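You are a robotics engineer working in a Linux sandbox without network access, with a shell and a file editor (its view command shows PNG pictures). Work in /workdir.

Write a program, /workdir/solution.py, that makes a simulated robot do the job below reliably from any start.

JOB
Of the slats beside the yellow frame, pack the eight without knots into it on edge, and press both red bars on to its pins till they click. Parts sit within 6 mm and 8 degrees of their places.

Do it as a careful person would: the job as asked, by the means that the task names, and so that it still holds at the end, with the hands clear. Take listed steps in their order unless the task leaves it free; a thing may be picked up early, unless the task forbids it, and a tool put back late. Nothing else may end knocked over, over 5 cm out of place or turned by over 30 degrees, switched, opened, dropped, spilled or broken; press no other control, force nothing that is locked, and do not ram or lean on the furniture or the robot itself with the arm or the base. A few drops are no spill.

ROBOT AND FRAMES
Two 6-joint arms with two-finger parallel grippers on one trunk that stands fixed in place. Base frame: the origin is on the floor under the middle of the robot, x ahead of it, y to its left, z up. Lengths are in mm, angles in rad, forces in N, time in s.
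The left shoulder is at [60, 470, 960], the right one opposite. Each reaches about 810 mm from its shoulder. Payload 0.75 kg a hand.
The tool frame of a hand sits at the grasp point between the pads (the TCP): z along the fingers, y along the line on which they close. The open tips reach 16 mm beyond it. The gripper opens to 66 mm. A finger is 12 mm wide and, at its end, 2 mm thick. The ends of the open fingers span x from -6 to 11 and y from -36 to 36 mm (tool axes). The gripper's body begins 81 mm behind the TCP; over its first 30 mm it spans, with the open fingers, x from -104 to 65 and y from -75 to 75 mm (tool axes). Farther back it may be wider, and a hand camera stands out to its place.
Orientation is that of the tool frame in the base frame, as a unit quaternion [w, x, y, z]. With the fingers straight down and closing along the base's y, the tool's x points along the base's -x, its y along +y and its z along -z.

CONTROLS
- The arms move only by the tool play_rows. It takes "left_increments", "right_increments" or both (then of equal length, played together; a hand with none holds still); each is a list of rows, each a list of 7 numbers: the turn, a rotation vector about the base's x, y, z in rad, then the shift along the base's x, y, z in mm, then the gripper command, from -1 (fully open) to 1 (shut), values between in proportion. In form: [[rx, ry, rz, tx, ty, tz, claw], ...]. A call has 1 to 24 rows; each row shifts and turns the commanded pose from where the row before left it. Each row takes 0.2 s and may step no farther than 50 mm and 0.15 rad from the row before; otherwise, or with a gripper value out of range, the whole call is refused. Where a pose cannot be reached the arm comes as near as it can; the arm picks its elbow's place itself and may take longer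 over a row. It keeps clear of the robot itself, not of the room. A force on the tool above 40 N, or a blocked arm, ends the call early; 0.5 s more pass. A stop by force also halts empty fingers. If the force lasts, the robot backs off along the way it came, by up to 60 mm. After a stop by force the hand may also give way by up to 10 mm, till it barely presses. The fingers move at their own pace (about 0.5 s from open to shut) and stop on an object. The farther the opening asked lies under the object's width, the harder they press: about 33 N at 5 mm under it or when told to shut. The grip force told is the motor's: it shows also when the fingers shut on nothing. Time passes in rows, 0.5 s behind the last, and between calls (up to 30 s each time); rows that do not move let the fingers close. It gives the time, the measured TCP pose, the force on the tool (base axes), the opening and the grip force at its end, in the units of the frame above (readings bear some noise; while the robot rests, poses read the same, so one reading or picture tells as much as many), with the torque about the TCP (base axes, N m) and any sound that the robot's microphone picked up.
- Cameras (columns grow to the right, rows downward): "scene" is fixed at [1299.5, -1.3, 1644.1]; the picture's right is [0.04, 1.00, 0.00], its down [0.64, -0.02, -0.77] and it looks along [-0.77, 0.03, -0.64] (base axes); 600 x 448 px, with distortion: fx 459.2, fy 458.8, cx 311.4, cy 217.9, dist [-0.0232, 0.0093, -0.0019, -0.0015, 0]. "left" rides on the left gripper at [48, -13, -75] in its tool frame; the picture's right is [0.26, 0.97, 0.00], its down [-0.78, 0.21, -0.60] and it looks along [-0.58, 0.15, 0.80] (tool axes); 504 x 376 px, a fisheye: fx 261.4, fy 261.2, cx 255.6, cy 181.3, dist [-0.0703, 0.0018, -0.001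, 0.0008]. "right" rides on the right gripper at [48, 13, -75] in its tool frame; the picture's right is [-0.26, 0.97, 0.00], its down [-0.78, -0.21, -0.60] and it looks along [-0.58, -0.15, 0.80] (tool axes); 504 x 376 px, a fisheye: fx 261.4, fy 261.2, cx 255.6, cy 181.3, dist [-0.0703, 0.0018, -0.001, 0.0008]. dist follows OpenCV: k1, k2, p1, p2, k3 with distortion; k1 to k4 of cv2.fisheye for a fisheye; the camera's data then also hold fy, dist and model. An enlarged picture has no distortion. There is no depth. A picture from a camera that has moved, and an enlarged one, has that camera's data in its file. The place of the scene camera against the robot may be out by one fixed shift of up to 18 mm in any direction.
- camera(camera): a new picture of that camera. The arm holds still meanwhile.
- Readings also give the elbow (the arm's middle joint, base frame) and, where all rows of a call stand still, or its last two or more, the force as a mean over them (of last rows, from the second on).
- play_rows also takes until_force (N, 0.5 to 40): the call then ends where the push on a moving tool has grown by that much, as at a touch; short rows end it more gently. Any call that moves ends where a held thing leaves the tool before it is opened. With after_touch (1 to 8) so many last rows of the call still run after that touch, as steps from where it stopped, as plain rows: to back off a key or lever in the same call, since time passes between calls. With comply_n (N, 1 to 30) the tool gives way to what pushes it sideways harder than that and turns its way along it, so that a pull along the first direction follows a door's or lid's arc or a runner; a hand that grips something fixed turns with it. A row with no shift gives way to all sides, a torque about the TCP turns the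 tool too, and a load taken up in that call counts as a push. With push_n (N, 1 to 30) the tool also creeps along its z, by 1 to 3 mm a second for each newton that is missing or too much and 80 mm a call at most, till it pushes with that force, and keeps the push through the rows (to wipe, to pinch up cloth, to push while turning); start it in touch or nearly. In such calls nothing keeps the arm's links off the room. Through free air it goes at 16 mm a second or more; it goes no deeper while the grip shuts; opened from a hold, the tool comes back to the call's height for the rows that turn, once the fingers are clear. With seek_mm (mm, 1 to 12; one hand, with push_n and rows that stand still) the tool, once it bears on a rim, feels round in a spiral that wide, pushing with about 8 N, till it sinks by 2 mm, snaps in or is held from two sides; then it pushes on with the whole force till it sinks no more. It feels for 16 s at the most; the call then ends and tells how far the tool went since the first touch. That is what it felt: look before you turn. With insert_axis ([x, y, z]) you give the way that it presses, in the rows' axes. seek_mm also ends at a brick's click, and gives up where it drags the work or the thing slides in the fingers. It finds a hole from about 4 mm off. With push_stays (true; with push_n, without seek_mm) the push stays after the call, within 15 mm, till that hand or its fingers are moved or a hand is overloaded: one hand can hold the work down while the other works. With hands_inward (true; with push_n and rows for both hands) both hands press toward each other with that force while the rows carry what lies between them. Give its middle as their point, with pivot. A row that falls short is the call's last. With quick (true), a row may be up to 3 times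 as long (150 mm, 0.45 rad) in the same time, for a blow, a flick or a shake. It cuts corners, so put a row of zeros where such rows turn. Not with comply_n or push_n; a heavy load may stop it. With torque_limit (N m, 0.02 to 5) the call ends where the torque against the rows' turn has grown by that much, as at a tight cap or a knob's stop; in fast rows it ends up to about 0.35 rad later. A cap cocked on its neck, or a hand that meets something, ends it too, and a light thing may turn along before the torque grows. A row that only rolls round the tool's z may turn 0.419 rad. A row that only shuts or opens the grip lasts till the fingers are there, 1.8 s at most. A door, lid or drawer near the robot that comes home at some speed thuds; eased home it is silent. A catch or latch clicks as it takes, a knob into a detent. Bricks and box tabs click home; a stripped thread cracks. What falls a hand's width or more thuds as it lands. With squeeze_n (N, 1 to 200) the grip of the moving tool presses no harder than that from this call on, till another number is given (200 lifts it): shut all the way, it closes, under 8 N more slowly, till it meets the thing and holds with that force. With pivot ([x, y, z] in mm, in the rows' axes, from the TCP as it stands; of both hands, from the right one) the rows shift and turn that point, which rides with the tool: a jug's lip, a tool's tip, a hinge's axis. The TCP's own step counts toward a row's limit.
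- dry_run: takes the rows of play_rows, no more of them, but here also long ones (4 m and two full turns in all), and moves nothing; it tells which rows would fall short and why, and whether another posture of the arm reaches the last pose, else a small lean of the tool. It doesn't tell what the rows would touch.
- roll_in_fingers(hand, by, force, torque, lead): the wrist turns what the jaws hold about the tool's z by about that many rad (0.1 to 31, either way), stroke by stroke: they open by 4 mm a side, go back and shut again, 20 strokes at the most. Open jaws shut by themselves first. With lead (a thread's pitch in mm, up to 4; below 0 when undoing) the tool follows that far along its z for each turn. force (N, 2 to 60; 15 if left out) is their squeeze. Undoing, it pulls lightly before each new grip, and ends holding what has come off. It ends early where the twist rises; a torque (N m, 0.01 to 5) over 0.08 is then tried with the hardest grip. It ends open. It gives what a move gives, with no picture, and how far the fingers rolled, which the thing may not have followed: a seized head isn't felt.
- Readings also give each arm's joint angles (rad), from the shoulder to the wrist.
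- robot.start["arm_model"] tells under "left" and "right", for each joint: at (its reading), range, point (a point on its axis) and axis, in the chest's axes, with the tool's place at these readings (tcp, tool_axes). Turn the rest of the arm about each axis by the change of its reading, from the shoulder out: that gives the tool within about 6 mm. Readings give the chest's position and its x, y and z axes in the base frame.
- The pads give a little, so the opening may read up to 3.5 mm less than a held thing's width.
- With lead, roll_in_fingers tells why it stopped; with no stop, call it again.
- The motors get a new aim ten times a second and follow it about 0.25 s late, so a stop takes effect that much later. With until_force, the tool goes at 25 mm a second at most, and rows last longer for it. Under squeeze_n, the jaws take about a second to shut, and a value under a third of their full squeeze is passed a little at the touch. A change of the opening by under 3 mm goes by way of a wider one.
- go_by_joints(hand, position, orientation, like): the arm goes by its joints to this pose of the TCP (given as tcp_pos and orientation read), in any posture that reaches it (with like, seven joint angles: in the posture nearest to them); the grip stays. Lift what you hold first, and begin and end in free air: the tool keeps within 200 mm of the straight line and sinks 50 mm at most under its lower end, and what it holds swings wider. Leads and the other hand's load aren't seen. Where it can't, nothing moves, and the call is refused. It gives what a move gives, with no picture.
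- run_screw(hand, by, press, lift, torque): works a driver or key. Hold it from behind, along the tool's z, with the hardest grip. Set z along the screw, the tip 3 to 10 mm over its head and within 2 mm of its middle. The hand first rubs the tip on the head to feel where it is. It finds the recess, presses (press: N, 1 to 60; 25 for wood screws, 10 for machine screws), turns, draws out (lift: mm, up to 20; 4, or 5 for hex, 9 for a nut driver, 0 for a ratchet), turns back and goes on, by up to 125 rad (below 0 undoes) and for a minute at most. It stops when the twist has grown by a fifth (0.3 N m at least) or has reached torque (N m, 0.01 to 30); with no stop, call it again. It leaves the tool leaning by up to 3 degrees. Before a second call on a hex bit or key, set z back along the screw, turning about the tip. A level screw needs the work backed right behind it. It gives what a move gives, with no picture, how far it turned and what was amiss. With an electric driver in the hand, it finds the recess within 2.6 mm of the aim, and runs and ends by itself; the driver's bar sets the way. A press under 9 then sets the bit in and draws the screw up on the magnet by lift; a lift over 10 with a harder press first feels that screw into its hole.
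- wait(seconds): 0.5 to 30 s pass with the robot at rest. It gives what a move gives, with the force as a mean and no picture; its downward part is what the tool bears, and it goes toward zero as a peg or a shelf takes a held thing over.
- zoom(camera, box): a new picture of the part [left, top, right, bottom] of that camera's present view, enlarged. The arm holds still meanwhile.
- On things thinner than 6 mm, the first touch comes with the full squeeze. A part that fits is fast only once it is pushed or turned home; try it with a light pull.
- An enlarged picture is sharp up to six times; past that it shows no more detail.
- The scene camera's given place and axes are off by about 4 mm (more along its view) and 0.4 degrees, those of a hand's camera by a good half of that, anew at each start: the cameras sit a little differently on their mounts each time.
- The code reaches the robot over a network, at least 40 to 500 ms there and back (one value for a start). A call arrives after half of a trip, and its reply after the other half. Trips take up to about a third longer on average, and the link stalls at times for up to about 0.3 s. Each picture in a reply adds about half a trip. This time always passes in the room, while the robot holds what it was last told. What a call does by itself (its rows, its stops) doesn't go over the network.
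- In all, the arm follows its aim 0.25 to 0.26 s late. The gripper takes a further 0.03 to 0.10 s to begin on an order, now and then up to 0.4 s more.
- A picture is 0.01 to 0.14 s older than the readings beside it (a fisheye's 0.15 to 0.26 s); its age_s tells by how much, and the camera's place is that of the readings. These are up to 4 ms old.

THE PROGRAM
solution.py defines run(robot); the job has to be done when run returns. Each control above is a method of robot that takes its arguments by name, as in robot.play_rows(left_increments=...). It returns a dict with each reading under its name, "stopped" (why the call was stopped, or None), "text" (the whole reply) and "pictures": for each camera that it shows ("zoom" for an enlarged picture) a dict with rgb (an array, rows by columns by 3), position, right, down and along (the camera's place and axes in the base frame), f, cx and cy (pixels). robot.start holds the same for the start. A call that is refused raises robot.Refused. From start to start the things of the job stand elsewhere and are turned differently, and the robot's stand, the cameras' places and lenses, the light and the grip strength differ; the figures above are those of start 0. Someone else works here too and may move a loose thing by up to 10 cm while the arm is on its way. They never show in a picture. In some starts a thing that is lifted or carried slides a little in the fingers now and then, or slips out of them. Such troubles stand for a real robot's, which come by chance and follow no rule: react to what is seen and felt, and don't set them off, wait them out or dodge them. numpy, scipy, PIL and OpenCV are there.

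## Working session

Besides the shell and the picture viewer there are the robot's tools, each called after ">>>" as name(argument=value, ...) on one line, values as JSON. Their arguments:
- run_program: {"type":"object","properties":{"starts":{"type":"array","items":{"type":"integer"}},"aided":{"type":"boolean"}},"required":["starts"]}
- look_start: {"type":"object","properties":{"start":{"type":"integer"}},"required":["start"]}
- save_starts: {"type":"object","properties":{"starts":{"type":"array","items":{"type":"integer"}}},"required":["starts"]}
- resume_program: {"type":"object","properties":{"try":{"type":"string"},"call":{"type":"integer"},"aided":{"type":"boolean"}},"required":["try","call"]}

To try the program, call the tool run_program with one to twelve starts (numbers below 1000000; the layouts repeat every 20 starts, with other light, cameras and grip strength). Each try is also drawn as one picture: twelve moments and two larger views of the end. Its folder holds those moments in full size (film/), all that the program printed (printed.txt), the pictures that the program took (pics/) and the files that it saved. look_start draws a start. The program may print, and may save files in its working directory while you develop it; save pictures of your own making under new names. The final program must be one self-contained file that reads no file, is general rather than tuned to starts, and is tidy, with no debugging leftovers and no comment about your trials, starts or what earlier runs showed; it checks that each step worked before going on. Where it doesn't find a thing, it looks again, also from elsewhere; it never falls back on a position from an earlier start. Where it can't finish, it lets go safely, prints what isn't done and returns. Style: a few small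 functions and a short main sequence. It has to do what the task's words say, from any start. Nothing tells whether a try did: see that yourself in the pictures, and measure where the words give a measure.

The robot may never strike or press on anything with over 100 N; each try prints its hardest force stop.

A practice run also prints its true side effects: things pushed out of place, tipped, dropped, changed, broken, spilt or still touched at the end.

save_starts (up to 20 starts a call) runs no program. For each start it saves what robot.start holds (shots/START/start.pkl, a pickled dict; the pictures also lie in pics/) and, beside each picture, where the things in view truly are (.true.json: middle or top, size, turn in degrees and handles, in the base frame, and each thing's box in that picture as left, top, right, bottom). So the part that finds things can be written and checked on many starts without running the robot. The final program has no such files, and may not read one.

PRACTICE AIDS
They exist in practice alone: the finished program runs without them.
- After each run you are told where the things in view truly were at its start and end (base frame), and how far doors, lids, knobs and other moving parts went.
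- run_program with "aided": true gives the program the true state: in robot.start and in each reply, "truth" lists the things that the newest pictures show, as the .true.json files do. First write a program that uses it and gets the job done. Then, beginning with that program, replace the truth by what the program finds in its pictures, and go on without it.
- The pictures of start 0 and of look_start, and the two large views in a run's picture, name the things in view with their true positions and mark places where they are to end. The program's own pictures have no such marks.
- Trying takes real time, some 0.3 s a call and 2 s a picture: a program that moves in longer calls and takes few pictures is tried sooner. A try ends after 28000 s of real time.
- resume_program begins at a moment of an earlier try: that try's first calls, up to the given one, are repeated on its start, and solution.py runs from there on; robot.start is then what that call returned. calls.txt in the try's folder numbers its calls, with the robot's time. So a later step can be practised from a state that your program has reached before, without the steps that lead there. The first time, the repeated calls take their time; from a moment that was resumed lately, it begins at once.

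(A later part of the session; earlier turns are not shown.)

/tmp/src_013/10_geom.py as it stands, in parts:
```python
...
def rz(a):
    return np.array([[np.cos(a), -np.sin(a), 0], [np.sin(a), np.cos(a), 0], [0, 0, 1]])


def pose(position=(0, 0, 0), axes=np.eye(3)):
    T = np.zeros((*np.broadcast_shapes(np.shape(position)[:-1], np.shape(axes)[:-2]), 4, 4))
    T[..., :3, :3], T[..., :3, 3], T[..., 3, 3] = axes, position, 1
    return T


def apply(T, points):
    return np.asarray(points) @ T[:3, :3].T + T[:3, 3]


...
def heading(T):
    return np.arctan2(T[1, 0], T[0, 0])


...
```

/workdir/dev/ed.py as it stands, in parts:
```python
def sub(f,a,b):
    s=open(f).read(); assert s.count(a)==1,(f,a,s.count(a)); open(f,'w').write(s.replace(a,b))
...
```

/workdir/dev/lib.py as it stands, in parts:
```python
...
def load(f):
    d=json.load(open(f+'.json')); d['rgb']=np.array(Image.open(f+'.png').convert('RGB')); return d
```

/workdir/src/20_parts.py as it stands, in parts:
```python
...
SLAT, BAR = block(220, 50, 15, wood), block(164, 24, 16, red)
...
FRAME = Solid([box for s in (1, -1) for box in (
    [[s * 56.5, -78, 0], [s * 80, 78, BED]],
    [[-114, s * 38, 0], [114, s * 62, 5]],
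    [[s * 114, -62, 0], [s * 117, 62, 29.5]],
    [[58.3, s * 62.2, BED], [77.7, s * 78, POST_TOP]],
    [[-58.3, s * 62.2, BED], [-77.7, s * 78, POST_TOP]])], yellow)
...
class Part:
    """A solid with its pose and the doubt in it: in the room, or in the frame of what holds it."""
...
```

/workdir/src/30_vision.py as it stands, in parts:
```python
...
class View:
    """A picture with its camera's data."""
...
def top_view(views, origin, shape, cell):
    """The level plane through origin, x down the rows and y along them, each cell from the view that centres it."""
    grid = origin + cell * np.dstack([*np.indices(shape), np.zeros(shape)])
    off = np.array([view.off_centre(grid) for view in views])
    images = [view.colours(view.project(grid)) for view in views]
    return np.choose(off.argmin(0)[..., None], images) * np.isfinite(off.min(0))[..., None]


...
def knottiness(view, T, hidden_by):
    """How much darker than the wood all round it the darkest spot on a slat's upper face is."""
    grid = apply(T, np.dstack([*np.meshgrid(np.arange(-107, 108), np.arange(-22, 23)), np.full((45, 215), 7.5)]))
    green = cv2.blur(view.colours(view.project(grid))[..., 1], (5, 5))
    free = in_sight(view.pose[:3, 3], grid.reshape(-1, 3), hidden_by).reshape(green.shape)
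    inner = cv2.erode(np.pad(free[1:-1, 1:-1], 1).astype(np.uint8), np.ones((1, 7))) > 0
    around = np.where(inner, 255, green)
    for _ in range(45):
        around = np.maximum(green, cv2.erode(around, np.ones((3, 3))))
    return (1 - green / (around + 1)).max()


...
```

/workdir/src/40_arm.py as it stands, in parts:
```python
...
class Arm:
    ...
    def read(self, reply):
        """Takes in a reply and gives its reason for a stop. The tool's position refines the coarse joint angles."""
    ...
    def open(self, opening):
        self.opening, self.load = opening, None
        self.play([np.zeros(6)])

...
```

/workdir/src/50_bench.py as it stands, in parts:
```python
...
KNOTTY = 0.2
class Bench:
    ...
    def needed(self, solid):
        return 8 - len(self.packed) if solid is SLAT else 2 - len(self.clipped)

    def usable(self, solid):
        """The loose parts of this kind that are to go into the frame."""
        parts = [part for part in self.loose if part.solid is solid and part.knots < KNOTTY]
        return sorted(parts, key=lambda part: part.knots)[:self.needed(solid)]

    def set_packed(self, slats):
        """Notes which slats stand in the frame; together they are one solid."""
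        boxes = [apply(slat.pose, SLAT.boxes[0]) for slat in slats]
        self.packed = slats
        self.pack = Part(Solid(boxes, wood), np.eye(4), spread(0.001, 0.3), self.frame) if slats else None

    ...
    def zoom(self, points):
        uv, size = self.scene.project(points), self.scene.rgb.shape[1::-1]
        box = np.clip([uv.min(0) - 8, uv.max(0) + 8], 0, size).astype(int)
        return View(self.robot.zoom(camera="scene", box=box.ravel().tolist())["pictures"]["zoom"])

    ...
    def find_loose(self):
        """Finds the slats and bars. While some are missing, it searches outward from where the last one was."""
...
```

```bash
cd /workdir && cat build.sh dev/hooks.py dev/fake.py dev/drop.py dev/ed.py dev/t15.py dev/t16.py
```

```text
#!/bin/bash
# build.sh final | dev [extra.py [state.pkl]]
cd /workdir
cat src/*.py > solution.py
[ "$1" = final ] && exit
cat dev/hooks.py >> solution.py
[ -n "$3" ] && python -c "import zlib,base64;print('STATE=',base64.b64encode(zlib.compress(open('$3','rb').read())))" >> solution.py
[ -n "$2" ] && cat "$2" >> solution.py
python -m py_compile solution.py


# ================================================================ dev hooks
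import pickle, sys, traceback, base64, zlib
from PIL import Image
np.set_printoptions(precision=1, suppress=True, linewidth=250)
_log = open('log.txt', 'w', buffering=1)
class _D: calls = 0; clock = 0; truth = None; n = 0; bench = None; fits = None; keep = []
def L(*a): print(f'{_D.calls:4d} {_D.clock:6.1f}', *a, file=_log)
class _Proxy:
    def __init__(s, r): s._r = r; s.start = r.start; s.Refused = r.Refused
    def __getattr__(s, k):
        f = getattr(s._r, k)
        def g(**kw):
            r = f(**kw); _D.calls += 1; _D.clock = r.get('clock', _D.clock)
            if r.get('truth'): _D.truth = r['truth']
            _D.reply = r
            extra = [l for l in r['text'].split('\n') if not l.startswith(('clock', 'left', 'right', 'chest'))]
            if k not in ('camera', 'zoom') and (r['stopped'] or extra): L('REPLY', k, [e[:80] for e in extra])
            return r
        return g
_fit = fit
def fit(sights, cov, reach):
    out = _fit(sights, cov, reach); _D.fits = (sights, out, [s[2](0 * out[0]) for s in sights], [s[2](out[0]) for s in sights]); return out
def _name(p): return 'slat' if p.solid is SLAT else 'bar' if p.solid is BAR else 'frame' if p.solid is FRAME else 'pack'
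def _st(s): return np.r_[np.degrees(s[:3]), s[3:]]
_look = Bench.look
def look(self, arms, parts, *a, **k):
    before = [p.pose for p in parts]; who = sys._getframe(1).f_code.co_name
    try: return _look(self, arms, parts, *a, **k)
    finally:
        sights, (x, C, found), pre, post = _D.fits; _D.n += 1; ims = {}
        for s, f, T in zip(sights, found, post):
            im = ims.setdefault(id(s[0]), cv2.resize(s[0].data['rgb'], None, fx=1, fy=1).copy())
            for uv, ok in zip(s[0].pixels(apply(T, f[0])), f[1]):
                u, v = np.round(uv).astype(int)
                if 0 <= v < im.shape[0] and 0 <= u < im.shape[1]: im[v, u] = (0, 255, 0) if ok else (255, 0, 255)
        W = Image.new('RGB', (sum(i.shape[1] for i in ims.values()), max(i.shape[0] for i in ims.values()))); o = 0
        for i in ims.values(): W.paste(Image.fromarray(i), (o, 0)); o += i.shape[1]
        W.save(f'look{_D.n:03d}.jpg', quality=92)
        L(f'look{_D.n:03d}', who, arms[0].hand[0] if arms else '', ' '.join(f'{f[1].sum()}/{len(f[1])}' for f in found), 'ends', *[f'{sum(f[1][abs(f[0][:, 0]) > p.solid.size[0] / 2 - 1].sum() for s, f in zip(sights, found) if s[1] is p.solid)}/{sum((abs(f[0][:, 0]) > p.solid.size[0] / 2 - 1).sum() for s, f in zip(sights, found) if s[1] is p.solid)}' for p in parts],
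          'cam', _st(step_between(inv(pre[0]), inv(post[0]))), *[f'{_name(p)}{_st(step_between(b, p.pose))}' for p, b in zip(parts, before)])
        if who in ('stand', 'let_go', 'tuck_in', 'clip', 'close_up') and len(parts) > 1:
            rel = inv(self.frame.pose) @ parts[0].place(); want = slot(1, 0) if parts[0].solid is SLAT else seat(self.placer.side, 0)
            L('     in frame', rel[:3, 3], _st(step_between(want, rel))[:3])
            if _D.truth and any('frame' in t['name'] for t in _D.truth):
                f = [t for t in _D.truth if 'frame' in t['name']][0]; F = pose(np.array(f['centre']) - [0, 0, 40], rz(np.radians(f['yaw'] % 180 - 90)))
                near = [(apply(inv(F), t['centre']), t) for t in _D.truth if t is not f]
                L('     truth', *[f"{c}{(t.get('yaw', 0) - f['yaw']) % 180 - 90:.0f}/{t.get('tilt')}" for c, t in sorted(near, key=lambda n: n[0][1] * self.placer.side) if abs(c[1]) < 75 and abs(c[0]) < 100])
Bench.look = look
_settle = Arm.settle
def settle(self, T, *a, **k):
    c = _D.calls; _settle(self, T, *a, **k); L('  settle', self.hand[0], _D.calls - c, _st(step_between(T, self.place())))
Arm.settle = settle
_move = Arm.move
def move(self, T, *a, **k):
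    _move(self, T, *a, **k)
    if sys._getframe(1).f_code.co_name != 'settle': L('  move', self.hand[0], _st(step_between(T, self.place())), 'F', np.array(_D.reply[self.hand + '_contact_force']), 'w', self.width)
Arm.move = move
_shut = Arm.shut
def shut(self, *a, **k):
    T = self.place()
    try: _shut(self, *a, **k)
    finally: L('  shut', self.hand[0], self.width, _D.reply[self.hand + '_grasp_force'], _st(step_between(T, self.place())))
Arm.shut = shut
_open = Arm.open
def _opened(self, *a, **k):
    T = self.place(); _open(self, *a, **k); L('  open', self.hand[0], self.width, _st(step_between(T, self.place())))
Arm.open = _opened
_follow = Arm.follow; _jl = open('joints.txt', 'w', buffering=1)
def follow(self, path):
    q0, r0 = self.q, self.rising; who = sys._getframe(1).f_code.co_name; _follow(self, path)
    print(_D.calls, self.side, int(who == 'settle'), int(bool(self.load)), *np.round(np.r_[q0, path[-1], self.q, self.aim, self.rising, r0], 4), file=_jl)
Arm.follow = follow
def _dump(b):
    def enc(o, seen):
        if isinstance(o, (Arm, Part, Bench)):
            if id(o) not in seen: seen[id(o)] = None; seen[id(o)] = (type(o).__name__, {k: enc(v, seen) for k, v in vars(o).items() if k not in ('robot', 'scene', 'reply')})
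            return ('ref', id(o))
        if isinstance(o, Solid): return ([('solid', k) for k in ('SLAT', 'BAR', 'FRAME') if globals()[k] is o] + [('pack', o.boxes)])[0]
        if isinstance(o, list): return ('list', [enc(v, seen) for v in o])
        return ('val', o)
    seen = {}; root = enc(b, seen)
    pickle.dump((root, seen, {k: (v if k != 'rgb' else v * 0) for k, v in b.scene.data.items()}), open(f'state_{_D.calls}.pkl', 'wb'))
def _restore(blob, robot):
    root, seen, scene = pickle.loads(zlib.decompress(base64.b64decode(blob)))
    objs = {k: object.__new__(globals()[c]) for k, (c, _) in seen.items()}
    def dec(e): return objs[e[1]] if e[0] == 'ref' else globals()[e[1]] if e[0] == 'solid' else Solid(e[1], wood) if e[0] == 'pack' else [dec(v) for v in e[1]] if e[0] == 'list' else e[1]
    for k, (_, d) in seen.items(): vars(objs[k]).update({n: dec(v) for n, v in d.items()}); objs[k].robot = robot
    b = dec(root); b.scene = View(scene); return b
def _step(name):
    f = globals()[name]
    def g(bench, *a, **k):
        _D.bench = bench
        if name in CHECKPOINTS: _dump(bench)
        L('==', name, len(bench.packed), *[x.hand for x in a if isinstance(x, Arm)])
        try: return f(bench, *a, **k)
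        except Trouble as t:
            if not hasattr(t, 'told'):
                t.told = 1; L('TROUBLE', name, t, *[(a.hand[0], a.place()[:3, 3]) for a in bench.arms if a.load]); _truth(bench.robot, f'trouble{_D.calls}')
            raise
    globals()[name] = g
CHECKPOINTS = ('pack', 'clip')
for _n in ('pick', 'hand_over', 'pack', 'clip', 'draw_frame_near'): _step(_n)
def _truth(robot, name):
    r = robot.camera(camera='scene'); Image.fromarray(r['pictures']['scene']['rgb']).save(name + '.jpg')
    odd = [x for x in r.get('truth') or [] if ('slat' in x['name'] or 'bar' in x['name']) and not (x['centre'][2] in (807, 808) and x.get('tilt', 0) in (0, 180)) and not (x['centre'][2] == 841 and abs(x.get('tilt', 0) - 90) < 3)]
    if odd: L('   odd', *[f"{x['name'][:3]}{x['centre']}/{x.get('yaw')}/{x.get('tilt')}" for x in odd])
_survey = Bench.survey
def survey(self):
    _survey(self); _truth(self.robot, f'survey{_D.calls}'); L('survey', [int(sum(p.solid is o and p.knotty == k for p in self.loose)) for o, k in ((SLAT, 0), (SLAT, 1), (BAR, 0))], self.frame.pose[:3, 3], round(np.degrees(heading(self.frame.pose)), 1))
Bench.survey = survey
_run = run
def run(robot):
    try: (main if 'main' in globals() else _run)(_Proxy(robot))
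    except Exception: L(traceback.format_exc()); print(traceback.format_exc()[-300:])
# kinematic dry run of the plan on the true layouts; reports clearances and strains
exec(open('dev/lib.py').read())
class Fake:
    def __init__(s,start): s.start=start; s.r=dict(start); s.T={}; s.t=0; s.min={}; s.bench=None; s.tag=''
    def note(s,k,v):
        if v<s.min.get(k,(1e9,))[0]: s.min[k]=(round(float(v),2),s.tag)
    def put(s,h,T):
        a=[x for x in s.bench.arms if x.hand==h][0]; s.T[h]=T; q=a.inverse(inv(a.shoulder)@T)
        s.r[h+'_tcp_pos']=T[:3,3]; s.r[h+'_joint angles']=np.insert(q,2,0); s.r['stopped']=None
        s.note('q4',q[4]); s.note('q5',3.05-abs(q[5])); s.note('q2',q[2])
        return a
    def go_by_joints(s,hand,position,orientation,like):
        s.put(hand,pose(position,Rotation.from_quat(np.roll(orientation,-1)).as_matrix())); return s.r
    def play_rows(s,**k):
        (key,rows),=k.items(); h=key.split('_')[0]; s.t+=.7+.2*len(rows); b=s.bench
        for i,r in enumerate(rows):
            assert norm(r[:3])<=.15 and norm(r[3:6])<=50
            a=s.put(h,nudged(s.T[h],np.array(r[:6]))); T=s.T[h]
            if i%2 or b.frame is None: continue
            o=[x for x in b.arms if x is not a][0]; H=hand_shape(round(a.width)); O=hand_shape(round(o.width))
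            if norm(o.place()[:3,3]-T[:3,3])<400:
                s.note('hh',clearance(H,T,O,o.place()))
                if o.load and o.load.holder is o and (s.tag.endswith('travel') or s.tag.startswith('draw')): s.note('hl',clearance(H,T,o.load.solid,o.load.place()))
                if a.load and a.load.holder is a and s.tag.endswith('travel'): s.note('hl',clearance(O,o.place(),a.load.solid,T@a.load.pose))
            if T[2,3]<950 and not s.tag.startswith('draw'): s.note('hf',min(clearance(H,T,x,b.frame.pose) for x in(FRAME,PINS)))
            if a.load and a.load.holder is a: s.note('edge',(T@a.load.pose)[0,3]-b.row); s.note('high',800-(T@a.load.pose)[2,3])
            s.note('z',apply(T,HAND_CORNERS)[:,2].min()-800)
        g=rows[-1][6]
        if g<1: s.r[h+'_grip_width']=33*(1-g)
        return s.r
def tagged(f):
    def g(self,*a,**k):
        fr=sys._getframe(1); n=fr.f_code.co_name
        if n!='g' and n!='settle': robot.tag=f'{n}{len(robot.bench.packed)}.{f.__name__}'
        if f.__name__!='shut': robot.note('strain',-self.strain(a[0]))
        else: robot.r[self.hand+'_grip_width']=a[0]
        return f(self,*a,**k)
    return g
for n in('move','settle','travel','shut'): setattr(Arm,n,tagged(getattr(Arm,n)))
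def _press(a,*x,**k): a.clicked=True
Arm.press=_press
Bench.miss=lambda *a:np.zeros(3)
Fake.Refused=KeyError
Bench.look=lambda *a,**k:None
_init=Bench.__init__
def init(self,robot):
    _init(self,robot); robot.bench=self
    for a in self.arms: a.lags*=0
Bench.__init__=init
def survey(b):
    if b.frame: raise SystemExit('resurvey')
    for a in b.arms: b.park(a)
    for t in tr:
        T=pose(t['centre'],rz(np.radians(t.get('yaw',0))))
        if 'frame' in t['name']: b.frame=Part(FRAME,pose(np.array(t['centre'])-[0,0,40],rz(np.radians(t['yaw']%180-90))),None)
        if 'clean' in t['name']: b.loose.append(Part(SLAT,T,None))
        if 'knotty' in t['name']: b.loose.append(Part(SLAT,T,None)); b.loose[-1].knotty=True
        if 'keeper' in t['name']: b.loose.append(Part(BAR,T,None))
_sv=Bench.survey
def sv(b):
    survey(b); b.row=np.median([p.pose[0,3] for p in b.loose]); b.helper,b.placer=sorted(b.arms,key=lambda a:a.side*b.frame.pose[1,3])
Bench.survey=sv
_pf=plan_frame
def plan_frame(b,a):
    T=_pf(b,a); b.goal=T
    if T is not None: info.append(('drag',(T-b.frame.pose)[:2,3].round(),round(np.degrees(heading(T)-heading(b.frame.pose)))))
    return T
def ff(b): b.frame.pose=b.goal
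Bench.find_frame=ff
_take=Arm.take
def take(a,p,G):
    b=robot.bench; w=inv(b.frame.pose)@a.place()@inv(G)
    if w[2,3]>50: meets.append(round(-b.placer.side*w[1,3]))
    info.append(f"{a.hand[0]}{'e' if span(p.solid,G)<20 else ''}{abs(G[0,3]+16*G[0,2]):.0f}/{np.degrees(np.arcsin(abs(G[0,2]))):.0f}{'f' if G[0,0]<0 else ''}"); _take(a,p,G)
Arm.take=take
for s in map(int,sys.argv[1:]):
    start=pickle.load(open(f'shots/{s}/start.pkl','rb')); tr=json.load(open(glob.glob(f'shots/{s}/pics/*scene.true.json')[0]))
    tr=tr if isinstance(tr,list) else tr['things']
    robot=Fake(start); info=[]; meets=[]; t0=time.time()
    try: run(robot)
    except (Trouble,SystemExit,ValueError) as e: print('FAIL',repr(e),robot.tag)
    print(s,round(robot.t),round(time.time()-t0),*[f'{k}={v}@{t}' for k,(v,t) in robot.min.items() if k not in('q4','q5','z')],'meet',min(meets),max(meets),[i for i in info if type(i)==tuple])

# ---- experiment: let go of parts on purpose and record how they land
class _X: armed = None; rng = None; n = 0
_play = Arm.play
def play(self, rows, **k):
    f = sys._getframe(1); names = []
    while f: names.append(f.f_code.co_name); f = f.f_back
    if _X.armed and self.load and 'travel' in names and _X.armed[0] in names and 'park' not in names and (_X.armed[0] == 'hand_over' or 'fetch' not in names):
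        cut = max(1, int(len(rows) * _X.rng.uniform(*_X.armed[1:]))); _X.armed = None
        _play(self, rows[:cut]); part = self.load; self.opening = min(66, self.width + 7); self.load = None
        L('DROP', _name(part), cut, len(rows), part.place()[:3, 3]); _play(self, rows[cut:cut + 3] + [np.zeros(6)]); self.aim = None
        raise Trouble('dropped')
    return _play(self, rows, **k)
Arm.play = play
def record(bench):
    centre = bench.frame.pose[:3, 3] * [1, 0, 1]
    zooms = [bench.zoom(centre + [[x, y + dy, 15] for x in (-260, 180) for dy in (-150, 150)]).data for y in range(-650, 651, 260)]
    truth = bench.robot.camera(camera='scene'); hands = []
    for arm in bench.arms:
        for y in 400, 130:
            arm.travel(pose([bench.row - 130, arm.side * y, bench.table + 230], DOWN), bench.level)
            hands.append((bench.robot.camera(camera=arm.hand)['pictures'][arm.hand], arm.camera(), arm.place(), arm.width))
        bench.park(arm)
    _X.n += 1
    pickle.dump(dict(zooms=zooms, hands=hands, scene=truth['pictures']['scene'], truth=truth['truth'], frame=bench.frame.pose, row=bench.row, side=bench.placer.side, packed=[s.pose for s in bench.packed]), open(f'drop{_X.n}.pkl', 'wb'))
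def main(robot):
    bench = Bench(robot); _X.rng = np.random.default_rng(int(robot.start['pictures']['scene']['rgb'].sum()))
    bench.survey()
    for arm in bench.arms: bench.calibrate(arm)
    packing = _X.rng.random() < 0.4
    while _D.clock < 750:
        try:
            if packing:
                if len(bench.packed) >= 2: _X.armed = ('stand', 0.4, 1)
                pack(bench, next_part(bench, SLAT))
            else:
                solid = BAR if _X.rng.random() < 0.25 else SLAT
                parts = [p for p in bench.loose if p.solid is solid and not p.knotty]
                if not parts: _D.clock += 50; continue
                _X.armed = ('hand_over', 0.1, 1)
                part = parts[_X.rng.integers(len(parts))]; arm = min(bench.arms, key=lambda a: -a.side * part.pose[1, 3]); other = [a for a in bench.arms if a is not arm][0]
                grips = middle_grips(solid) if arm is bench.helper else [(0, grip(solid, FACE, -0.27 * solid.size[0], 21, 0.6))]
                _, part.pose, G = plan_pick(bench, arm, part, end_grips(solid, grips)); pick(bench, arm, part, G)
                hand_over(bench, arm, other, grips, slot(bench.placer.side, 0))
        except (Trouble, robot.Refused) as t:
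            L('caught', t)
            if str(t) != 'dropped':
                for a in bench.arms:
                    if a.load: a.open(66)
            clear_hands(bench)
            for a in bench.arms: a.opening = 66
            bench.survey(); record(bench)
def sub(f,a,b):
    s=open(f).read(); assert s.count(a)==1,(f,a,s.count(a)); open(f,'w').write(s.replace(a,b))
def cut(f,a,b,new):
    s=open(f).read(); i=s.index(a); j=s.index(b,i) if b else len(s); open(f,'w').write(s[:i]+new+s[j:])
P,V,A,B,N,S='src/20_parts.py src/30_vision.py src/40_arm.py src/50_bench.py src/60_plan.py src/70_steps.py'.split()
exec(open('dev/t14.py').read().split("if __name__")[0])
import multiprocessing as mp
def one(f):
    d,tr,built=setup(f); out=[]; t0=time.time()
    b=object.__new__(Bench); b.frame=Part(FRAME,d['frame'],None); b.table=d['frame'][2,3]; b.clipped=[]; b.scene=View(d["scene"]); b.rejects=[]; b.loose=[]; b.row=d['row']; b.current=None
    b.set_packed([Part(SLAT,p,None) for p in d['packed']])
    zs=[View(z) for z in d['zooms']]; it=iter(zs); b.zoom=lambda *a: next(it); used=[]
    odd=[c for t,c in tr if c[2]>b.table+12 and not (abs(c[2]-b.table-41)<2 and any(norm(apply(d['frame'],p[:3,3])-c)<6 for p in d['packed']))]
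    if odd: b.current=Part(SLAT,pose(odd[-1]),None)
    def search(solids,y):
        k=int(np.argmin([abs(h[2][1,3]-y) for h in d['hands']]))
        if k in used: return []
        used.append(k); p,C,Th,w=d['hands'][k]; v=View(p); v.pose=C; spot=np.array([b.row,np.clip(y,Th[1,3]-60,Th[1,3]+60),b.table])
        z=min(zs,key=lambda z:z.off_centre(spot))
        return [s for solid in solids for s in find_strays([z,v],solid,spot,built+[(hand_shape(66,True),Th)])]
    b.search=search; b.find_loose(); seen=set()
    for p in b.loose:
        t,e,a=nearest(p.pose,tr); dup=id(t) in seen; seen.add(id(t)); tilt=np.degrees(np.arccos(abs(p.pose[2,2])))
        bad=dup or norm(e)>7 or (p.knots>KNOTTY)!=('knotty' in t['name']) or abs(tilt-min(t.get('tilt',0),180-t.get('tilt',0)))>10
        if bad or t['centre'][2]>812: out.append(f"\n      {'BAD' if bad else 'ok '} {t['name'][:6]}{t['centre']}/{t.get('tilt')} e{e} a{a:.0f} tilt{tilt:.0f} k{p.knots:.2f}")
    miss=[t for t,c in tr if id(t) not in seen and not any(norm(apply(d['frame'],p[:3,3])-c)<6 for p in d['packed'])]
    k=[p.knots for p in b.loose if p.solid is SLAT]
    return f"{f[9:-4]} searched{used} {time.time()-t0:.0f}s knots {max(x for x in k if x<KNOTTY):.2f}/{min([x for x in k if x>KNOTTY]+[9]):.2f} "+' '.join(f"MISS {t['name'][:6]}{t['centre']}" for t in miss)+''.join(out)
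fs=[f'runs/014_start{n}.pkl' for n in sys.argv[1:]] or sorted(glob.glob('runs/014_*/drop*.pkl'))
cv2.setNumThreads(1)
with mp.get_context('fork').Pool(2) as p:
    for r in p.imap(one,fs): print(r,flush=True)
# knot scores in the first surveys of all runs
exec(open('dev/lib.py').read())
import multiprocessing as mp
def one(r):
    fs=sorted(glob.glob(r+'/pics/*zoom.png'))[:7]; zs=[View(load(f[:-4])) for f in fs[1:]]
    l=[x for x in open(r+'/log.txt') if 'survey' in x][0]; F=pose(list(map(float,l.split('[')[2].split(']')[0].split())),rz(np.radians(float(l.split(']')[-1]))))
    b=object.__new__(Bench); b.frame=Part(FRAME,F,None); b.table=F[2,3]; b.clipped=[]; b.rejects=[]; b.loose=[]; b.row=None; b.current=None; b.set_packed([])
    it=iter(zs); b.zoom=lambda *a: next(it); b.search=lambda *a:[]; b.find_loose()
    k=sorted(round(float(p.knots),2) for p in b.loose if p.solid is SLAT)
    return f'{r[5:]} {len(k)} {len(b.loose)-len(k)} {k[-4:]}'
cv2.setNumThreads(1)
with mp.get_context('fork').Pool(2) as p:
    for r in p.imap(one,sorted(glob.glob('runs/01[2-4]_*'))): print(r,flush=True)
```

```bash
cd /workdir && nproc && cat dev/lib.py && sed -n 1,40p dev/t14.py && ls runs | tr '\n' ' '
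```

```text
2
import glob,pickle,json,sys,time
from PIL import Image
for _f in sorted(glob.glob('/workdir/src/*.py')): exec(compile(open(_f).read(),_f,'exec'))
np.set_printoptions(precision=1,suppress=True,linewidth=200)
def overlay(view,items,k=1):
    im=cv2.resize(view.data['rgb'],None,fx=k,fy=k,interpolation=cv2.INTER_CUBIC)
    for T,(pts,ok) in items:
        for uv,o in zip(view.pixels(apply(T,pts)),ok):
            cv2.circle(im,tuple(int(v) for v in (uv+.5)*k),1,(0,255,0) if o else (255,0,255),-1)
    return im
def sheet(ims,n,name='/workdir/pics/a.png'):
    w=max(i.shape[1] for i in ims); h=max(i.shape[0] for i in ims)
    W=Image.new('RGB',(w*n,h*((len(ims)+n-1)//n)))
    for k,i in enumerate(ims): W.paste(Image.fromarray(np.clip(i,0,255).astype(np.uint8)),(w*(k%n),h*(k//n)))
    W.save(name)
def load(f):
    d=json.load(open(f+'.json')); d['rgb']=np.array(Image.open(f+'.png').convert('RGB')); return d
exec(open('dev/lib.py').read())
def setup(f):
    d=pickle.load(open(f,'rb'))
    ft=[t for t in d['truth'] if 'frame' in t['name']][0]
    yaw=ft['yaw']%180-90; W=d['frame']@inv(pose(np.array(ft['centre'])-[0,0,40],rz(np.radians(yaw))))
    W=pose(d['frame'][:3,3]-(np.array(ft['centre'])-[0,0,40]))
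    tr=[(t,apply(W,t['centre'])) for t in d['truth'] if 'slat' in t['name'] or 'bar' in t['name']]
    built=[(FRAME,d['frame'])]+([(Solid([apply(p,SLAT.boxes[0]) for p in d['packed']],wood),d['frame'])] if d['packed'] else [])
    return d,tr,built
def nearest(T,tr):
    t,c=min(tr,key=lambda t:norm(t[1]-T[:3,3])); e=T[:3,3]-c
    return t,e,(np.degrees(heading(T))-t.get('yaw',0)+90)%180-90
if __name__=='__main__':
  for name,k in ('23/drop2',1),('24/drop1',3),('24/drop6',3),('28/drop3',1),('33/drop1',1),('33/drop4',3),('34/drop6',0),('34/drop6',3),('25/drop2',1),('37/drop2',3):
    d,tr,built=setup(f'runs/014_start{name}.pkl'); p,C,Th,w=d['hands'][k]; v=View(p); v.pose=C; t0=time.time()
    zs=[View(z) for z in d['zooms']]; tab=d['frame'][2,3]; res=[]
    hid=built+[(hand_shape(66,True),Th)]
    for solid,(h,roll) in itertools.product((SLAT,BAR),((0,0),(15,0),(35,0),(66,0),(0,np.pi/2),(15,np.pi/2),(66,np.pi/2))):
        for sc,T in itertools.islice(guesses([v],np.array([d['row']-190,Th[1,3]-200,tab+h]),(190,200),solid,roll),4):
            z=min(zs,key=lambda view: norm(view.project(T[:3, 3]) / view.rgb.shape[1::-1] - 0.5))
            T,sh=locate([v,z],solid,T,spread([.15,.15,.05],[5,5,8]),10,hid)
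            res.append((sh,sc,h,roll,T,solid))
    print(name,k,len(res),round(time.time()-t0))
    acc=[]
    for sh,sc,h,roll,T,solid in sorted(res,key=lambda r:-r[0]):
        room=min(clearance(solid,T,*o) for o in built+acc)
        if sh>.4 and room>-4:
            acc.append((solid,T)); t,e,a=nearest(T,tr)
            print(f"   {sh:.2f} sc{sc:.0f} h{h} r{roll:.0f} z{T[2,3]-tab:.0f} tilt{np.degrees(np.arccos(abs(T[2,2]))):.0f} room{room:.0f} |",t['name'][:6],t['centre'],t.get('tilt'),e,round(a))
002_start1 003_start0 003_start5 003_start8 004_start0 005_start0 005_start10 005_start13 006_start10 006_start13 006_start17 006_start3 006_start5 006_start7 007_start1 007_start13 008_start1 009_start1 010_start18 010_start2 011_start1 011_start13 011_start16 011_start5 012_start1 012_start10 012_start11 012_start12 012_start3 012_start4 012_start7 012_start8 013_start0 013_start10 013_start11 013_start12 013_start2 013_start6 013_start7 013_start9 014_start21 014_start23 014_start24 014_start25 014_start28 014_start33 014_start34 014_start36 014_start37 014_start39 
```

```bash
cd /workdir && cat > dev/t17.py <<'EOF'
exec(open('dev/lib.py').read())
from PIL import Image
r=glob.glob('runs/014_start39')[0]
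fs=sorted(glob.glob(r+'/pics/*zoom.png'))[:7]; zs=[View(load(f[:-4])) for f in fs[1:]]
l=[x for x in open(r+'/log.txt') if 'survey' in x][0]; F=pose(list(map(float,l.split('[')[2].split(']')[0].split())),rz(np.radians(float(l.split(']')[-1]))))
b=object.__new__(Bench); b.frame=Part(FRAME,F,None); b.table=F[2,3]; b.clipped=[]; b.rejects=[]; b.loose=[]; b.row=None; b.current=None; b.set_packed([])
it=iter(zs); b.zoom=lambda *a: next(it); b.search=lambda *a:[]; b.find_loose()
c=F[:3,3]*[1,0,1]+[-300,-800,15]
im=top_view(zs,c,(280,800),2).astype(np.uint8).copy()
for p in b.loose:
    print(p.solid is SLAT, p.pose[:3,3].round(), round(np.degrees(heading(p.pose))), round(float(p.knots),2))
    q=apply(p.pose,np.array([[1,1,0],[1,-1,0],[-1,-1,0],[-1,1,0]])*p.solid.size/2)
    cv2.polylines(im,[((q-c)[:,1::-1]/2).astype(np.int32)],True,(255,0,0) if p.knots>KNOTTY else (0,255,0),1)
Image.fromarray(im).resize((1600,560)).save('/tmp/a.png')
EOF
python dev/t17.py
```

```text
True [482. 549. 797.] 0 0.07
True [ 485. -241.  797.] -1 0.04
True [ 499. -316.  797.] 2 0.04
True [488. 453. 797.] -5 0.07
True [ 499. -395.  797.] 0 0.06
True [589. 295. 797.] -4 0.06
True [490. -66. 797.] 1 0.01
True [ 503. -147.  797.] 0 0.42
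True [507. 369. 797.] -1 0.36
True [493. 201. 797.] -6 0.06
True [746. 700. 797.] -67 1.0
True [ 509. -646.  797.] 0 1.0
False [ 521. -489.  797.] -30 0.0
False [532. 620. 797.] 10 0.0
```

View /tmp/a.png

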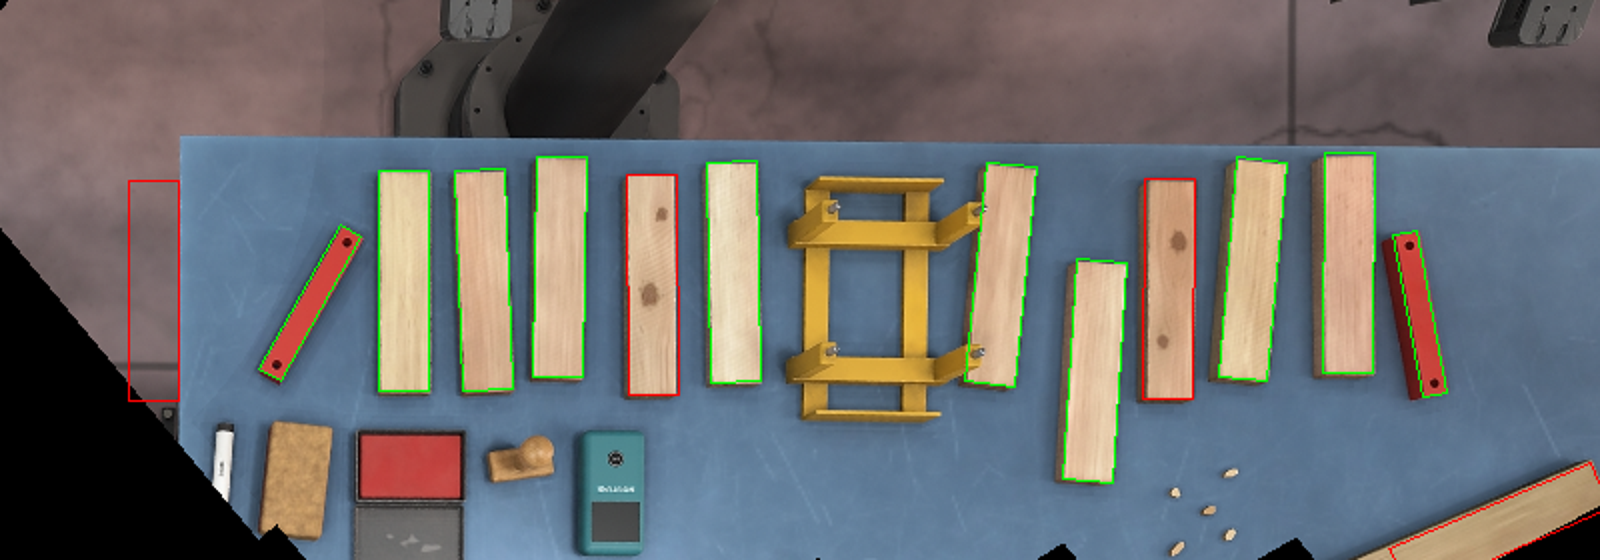

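```bash
cd /workdir && python - <<'EOF'
exec(open('dev/ed.py').read())
sub(V,"return (1 - green / (around + 1)).max()","return ((around - green) / (around + 1)).max()")
sub(B,"""        parts = [part for part in self.loose if part.solid is solid and part.knots < KNOTTY]
        return sorted(parts, key=lambda part: part.knots)[:self.needed(solid)]""",
"""        return [part for part in self.loose if part.solid is solid and part.knots < KNOTTY][:self.needed(solid)]""")
EOF
python dev/t17.py | tail -5; ls runs/014_*/drop*.pkl | wc -l; cp -r src /tmp/src_t15; sed 's#/workdir/src#/tmp/src_t15#' dev/lib.py > /tmp/lib_t15.py; (nohup python dev/t15.py > /tmp/t15.txt 2>&1 &) ; sleep 2; echo started
```

```text
True [507. 369. 797.] -1 0.36
True [493. 201. 797.] -6 0.06
True [746. 700. 797.] -67 0.05
False [ 521. -489.  797.] -30 0.0
False [532. 620. 797.] 10 0.0
33
started
```

```bash
cd /workdir && python - <<'EOF'
import json,glob,numpy as np
for s in range(20):
    tr=json.load(open(glob.glob(f'shots/{s}/pics/*scene.true.json')[0])); tr=tr if isinstance(tr,list) else tr['things']
    f=[t for t in tr if 'frame' in t['name']][0]; P=np.array([t['centre'] for t in tr if 'slat' in t['name'] or 'keeper' in t['name']])
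    print(s,f['centre'][:2],round(f['yaw']%180-90),len(P),'dx',(P[:,0]-f['centre'][0]).min(),(P[:,0]-f['centre'][0]).max(),'row',np.median(P[:,0])-f['centre'][0],'y',P[:,1].min(),P[:,1].max(), [t['name'][:10] for t in tr if not('slat' in t['name'] or 'keeper' in t['name'] or 'frame' in t['name'])])
EOF
```

```text
0 [504.0, 97.0] -5 12 dx -50.0 56.0 row -0.5 y -496.0 647.0 ['meter on k']
1 [460.0, 77.0] 1 12 dx -95.0 -7.0 row -40.0 y -473.0 623.0 ['meter on k', 'rubber sta', 'moisture m']
2 [446.0, 91.0] -1 12 dx -62.0 42.0 row -42.5 y -518.0 636.0 ['meter on k', 'rubber sta', 'moisture m']
3 [514.0, 32.0] -2 12 dx -29.0 56.0 row -4.0 y -562.0 573.0 ['meter on k', 'rubber sta']
4 [359.0, 75.0] -1 12 dx -31.0 37.0 row -5.0 y -490.0 658.0 ['meter on k', 'rubber sta', 'moisture m']
5 [529.0, 79.0] 3 12 dx -59.0 21.0 row -25.0 y -509.0 647.0 ['meter on k', 'rubber sta', 'moisture m']
6 [545.0, 90.0] -10 12 dx -75.0 -15.0 row -41.0 y -475.0 645.0 ['rubber sta', 'moisture m']
7 [525.0, 101.0] 0 11 dx -55.0 67.0 row -28.0 y -496.0 654.0 ['rubber sta']
8 [387.0, 82.0] -2 12 dx -26.0 122.0 row 7.5 y -504.0 662.0 ['meter on k', 'rubber sta', 'moisture m']
9 [462.0, 82.0] -3 12 dx -40.0 18.0 row -7.0 y -495.0 641.0 ['meter on k', 'rubber sta', 'moisture m']
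10 [610.0, 93.0] -4 12 dx -100.0 -15.0 row -56.0 y -468.0 659.0 ['meter on k']
11 [558.0, -13.0] 0 12 dx -52.0 69.0 row -8.0 y -601.0 541.0 []
12 [458.0, -12.0] 1 12 dx -122.0 1.0 row -55.0 y -609.0 555.0 ['meter on k', 'rubber sta', 'moisture m']
13 [543.0, 0.0] 1 11 dx -82.0 -22.0 row -44.0 y -558.0 572.0 ['meter on k', 'rubber sta', 'moisture m', 'ink pad']
14 [553.0, 90.0] -2 11 dx -95.0 37.0 row -44.0 y -518.0 650.0 ['meter on k', 'rubber sta', 'moisture m']
15 [447.0, 38.0] 2 12 dx -20.0 65.0 row 6.5 y -546.0 611.0 ['rubber sta', 'meter on k', 'moisture m']
16 [546.0, -60.0] -6 12 dx -67.0 38.0 row -44.5 y -627.0 490.0 []
17 [514.0, 26.0] -2 12 dx -152.0 -67.0 row -123.5 y -549.0 584.0 ['meter on k', 'rubber sta', 'moisture m']
18 [448.0, 99.0] 1 12 dx -44.0 103.0 row 2.0 y -534.0 681.0 ['meter on k']
19 [517.0, 90.0] -1 12 dx -40.0 69.0 row -16.0 y -469.0 644.0 ['meter on k', 'rubber sta']
```

```bash
cd /workdir && grep -h -i "heard" runs/013_*/log.txt runs/012_*/log.txt | sed 's/^ *[0-9]* *[0-9.]* //' | sort | uniq -c | sort -rn | head; grep -A22 "== clip" runs/013_start7/log.txt | grep -v "truth\|look" | tail -22 | cut -c1-200; cat /tmp/t15.txt
```

```text
     22 REPLY play_rows ['heard: snap']
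      1 REPLY play_rows ['the left tool went since the first touch: [-0.8, 0.7, -10.3]', 'heard: snap', 'stopped in row 8 (left hand): it sank and bears again, or is held from two sides']
      1 REPLY play_rows ['the left tool went since the first touch: [-0.5, 0.7, -10.3]', 'heard: snap', 'stopped in row 8 (left hand): it sank and bears again, or is held from two sides']
 694 1483.9      in frame [ 70.4   1.5 106.1] [ 0.3 -0.3 -0.1]
 695 1489.3   settle l 1 [ 0.2  0.1  0.1 -0.6  0.5 -0.9]
 697 1489.3      in frame [67.6  0.9 92. ] [ 0.1 -0.   0.1]
 700 1495.4   settle l 3 [-0.1 -0.   0.1 -0.2 -0.4  0. ]
 701 1497.5   move l [-0.2  0.3 -0.   0.2  0.1 -0.5] F [ 2.7 -0.5  1.3] w 22.9
 702 1499.9 REPLY play_rows ['heard: snap']
 703 1501.0   open l 40.2 [ 0.4 -0.   0.1  0.   1.2 -4.4]
 707 1511.4 == clip 8
 707 1511.4 == pick 8 right
 712 1525.9   move r [ 0.2  0.2 -0.1 -0.4 -0.  -0.6] F [ 2.1 -0.1  3.1] w 33.0
 717 1530.7   settle r 3 [-0.2 -0.1  0.4 -0.6 -0.6 -0.4]
 718 1532.6   move r [-0.  -0.2  0.2 -0.3  1.5  0.6] F [ 0.6 -0.1  3.3] w 33.0
 721 1534.9   shut r 23.3 33.3 [-0.2  0.  -0.2 -0.2 -0.  -0.7]
 722 1536.9   move r [ 0.4 -0.6 -0.3  2.2  0.5  2.9] F [-0.1  0.6 -6.7] w 23.3
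 722 1536.9 == hand_over 8 right left
 730 1556.2   settle l 1 [ 0.1 -0.3  0.2  0.7  0.6 -0.8]
 737 1563.4   settle l 5 [ 0.3  0.2 -0.1 -1.1 -0.1 -4.2]
 738 1564.8   shut l 23.2 33.0 [-0.1  0.2  0.1  0.2  0.2 -0.2]
 739 1565.9   open r 39.3 [-0.2  0.2  0.  -1.9 -0.1 -5. ]
 740 1568.8   move r [ 0.7  0.4 -0.  -1.3 -0.8  0.4] F [ 5.6  7.9 -1.7] w 39.3
 746 1588.0      in frame [-70.3   2.7 108. ] [ 0.3 -0.1  0.5]
 748 1594.8   settle l 2 [ 0.   0.2  0.1 -0.4  0.2 -2.2]
start21/drop1 searched[] 22s knots 0.07/0.37 
      BAD clean [416.0, -207.0, 807.0]/0 e[-13.5  75.1   0.6] a-5 tilt0 k0.41
start21/drop2 searched[] 23s knots 0.07/0.37 
      BAD clean [416.0, -207.0, 807.0]/0 e[-12.9  71.4   0.6] a-4 tilt0 k0.42
start21/drop3 searched[] 25s knots 0.06/0.37 
start23/drop1 searched[1] 58s knots 0.06/0.35 
      ok  clean [481.0, 137.0, 830.0]/4 e[-1.2  0.6 -2.6] a0 tilt4 k0.00
```

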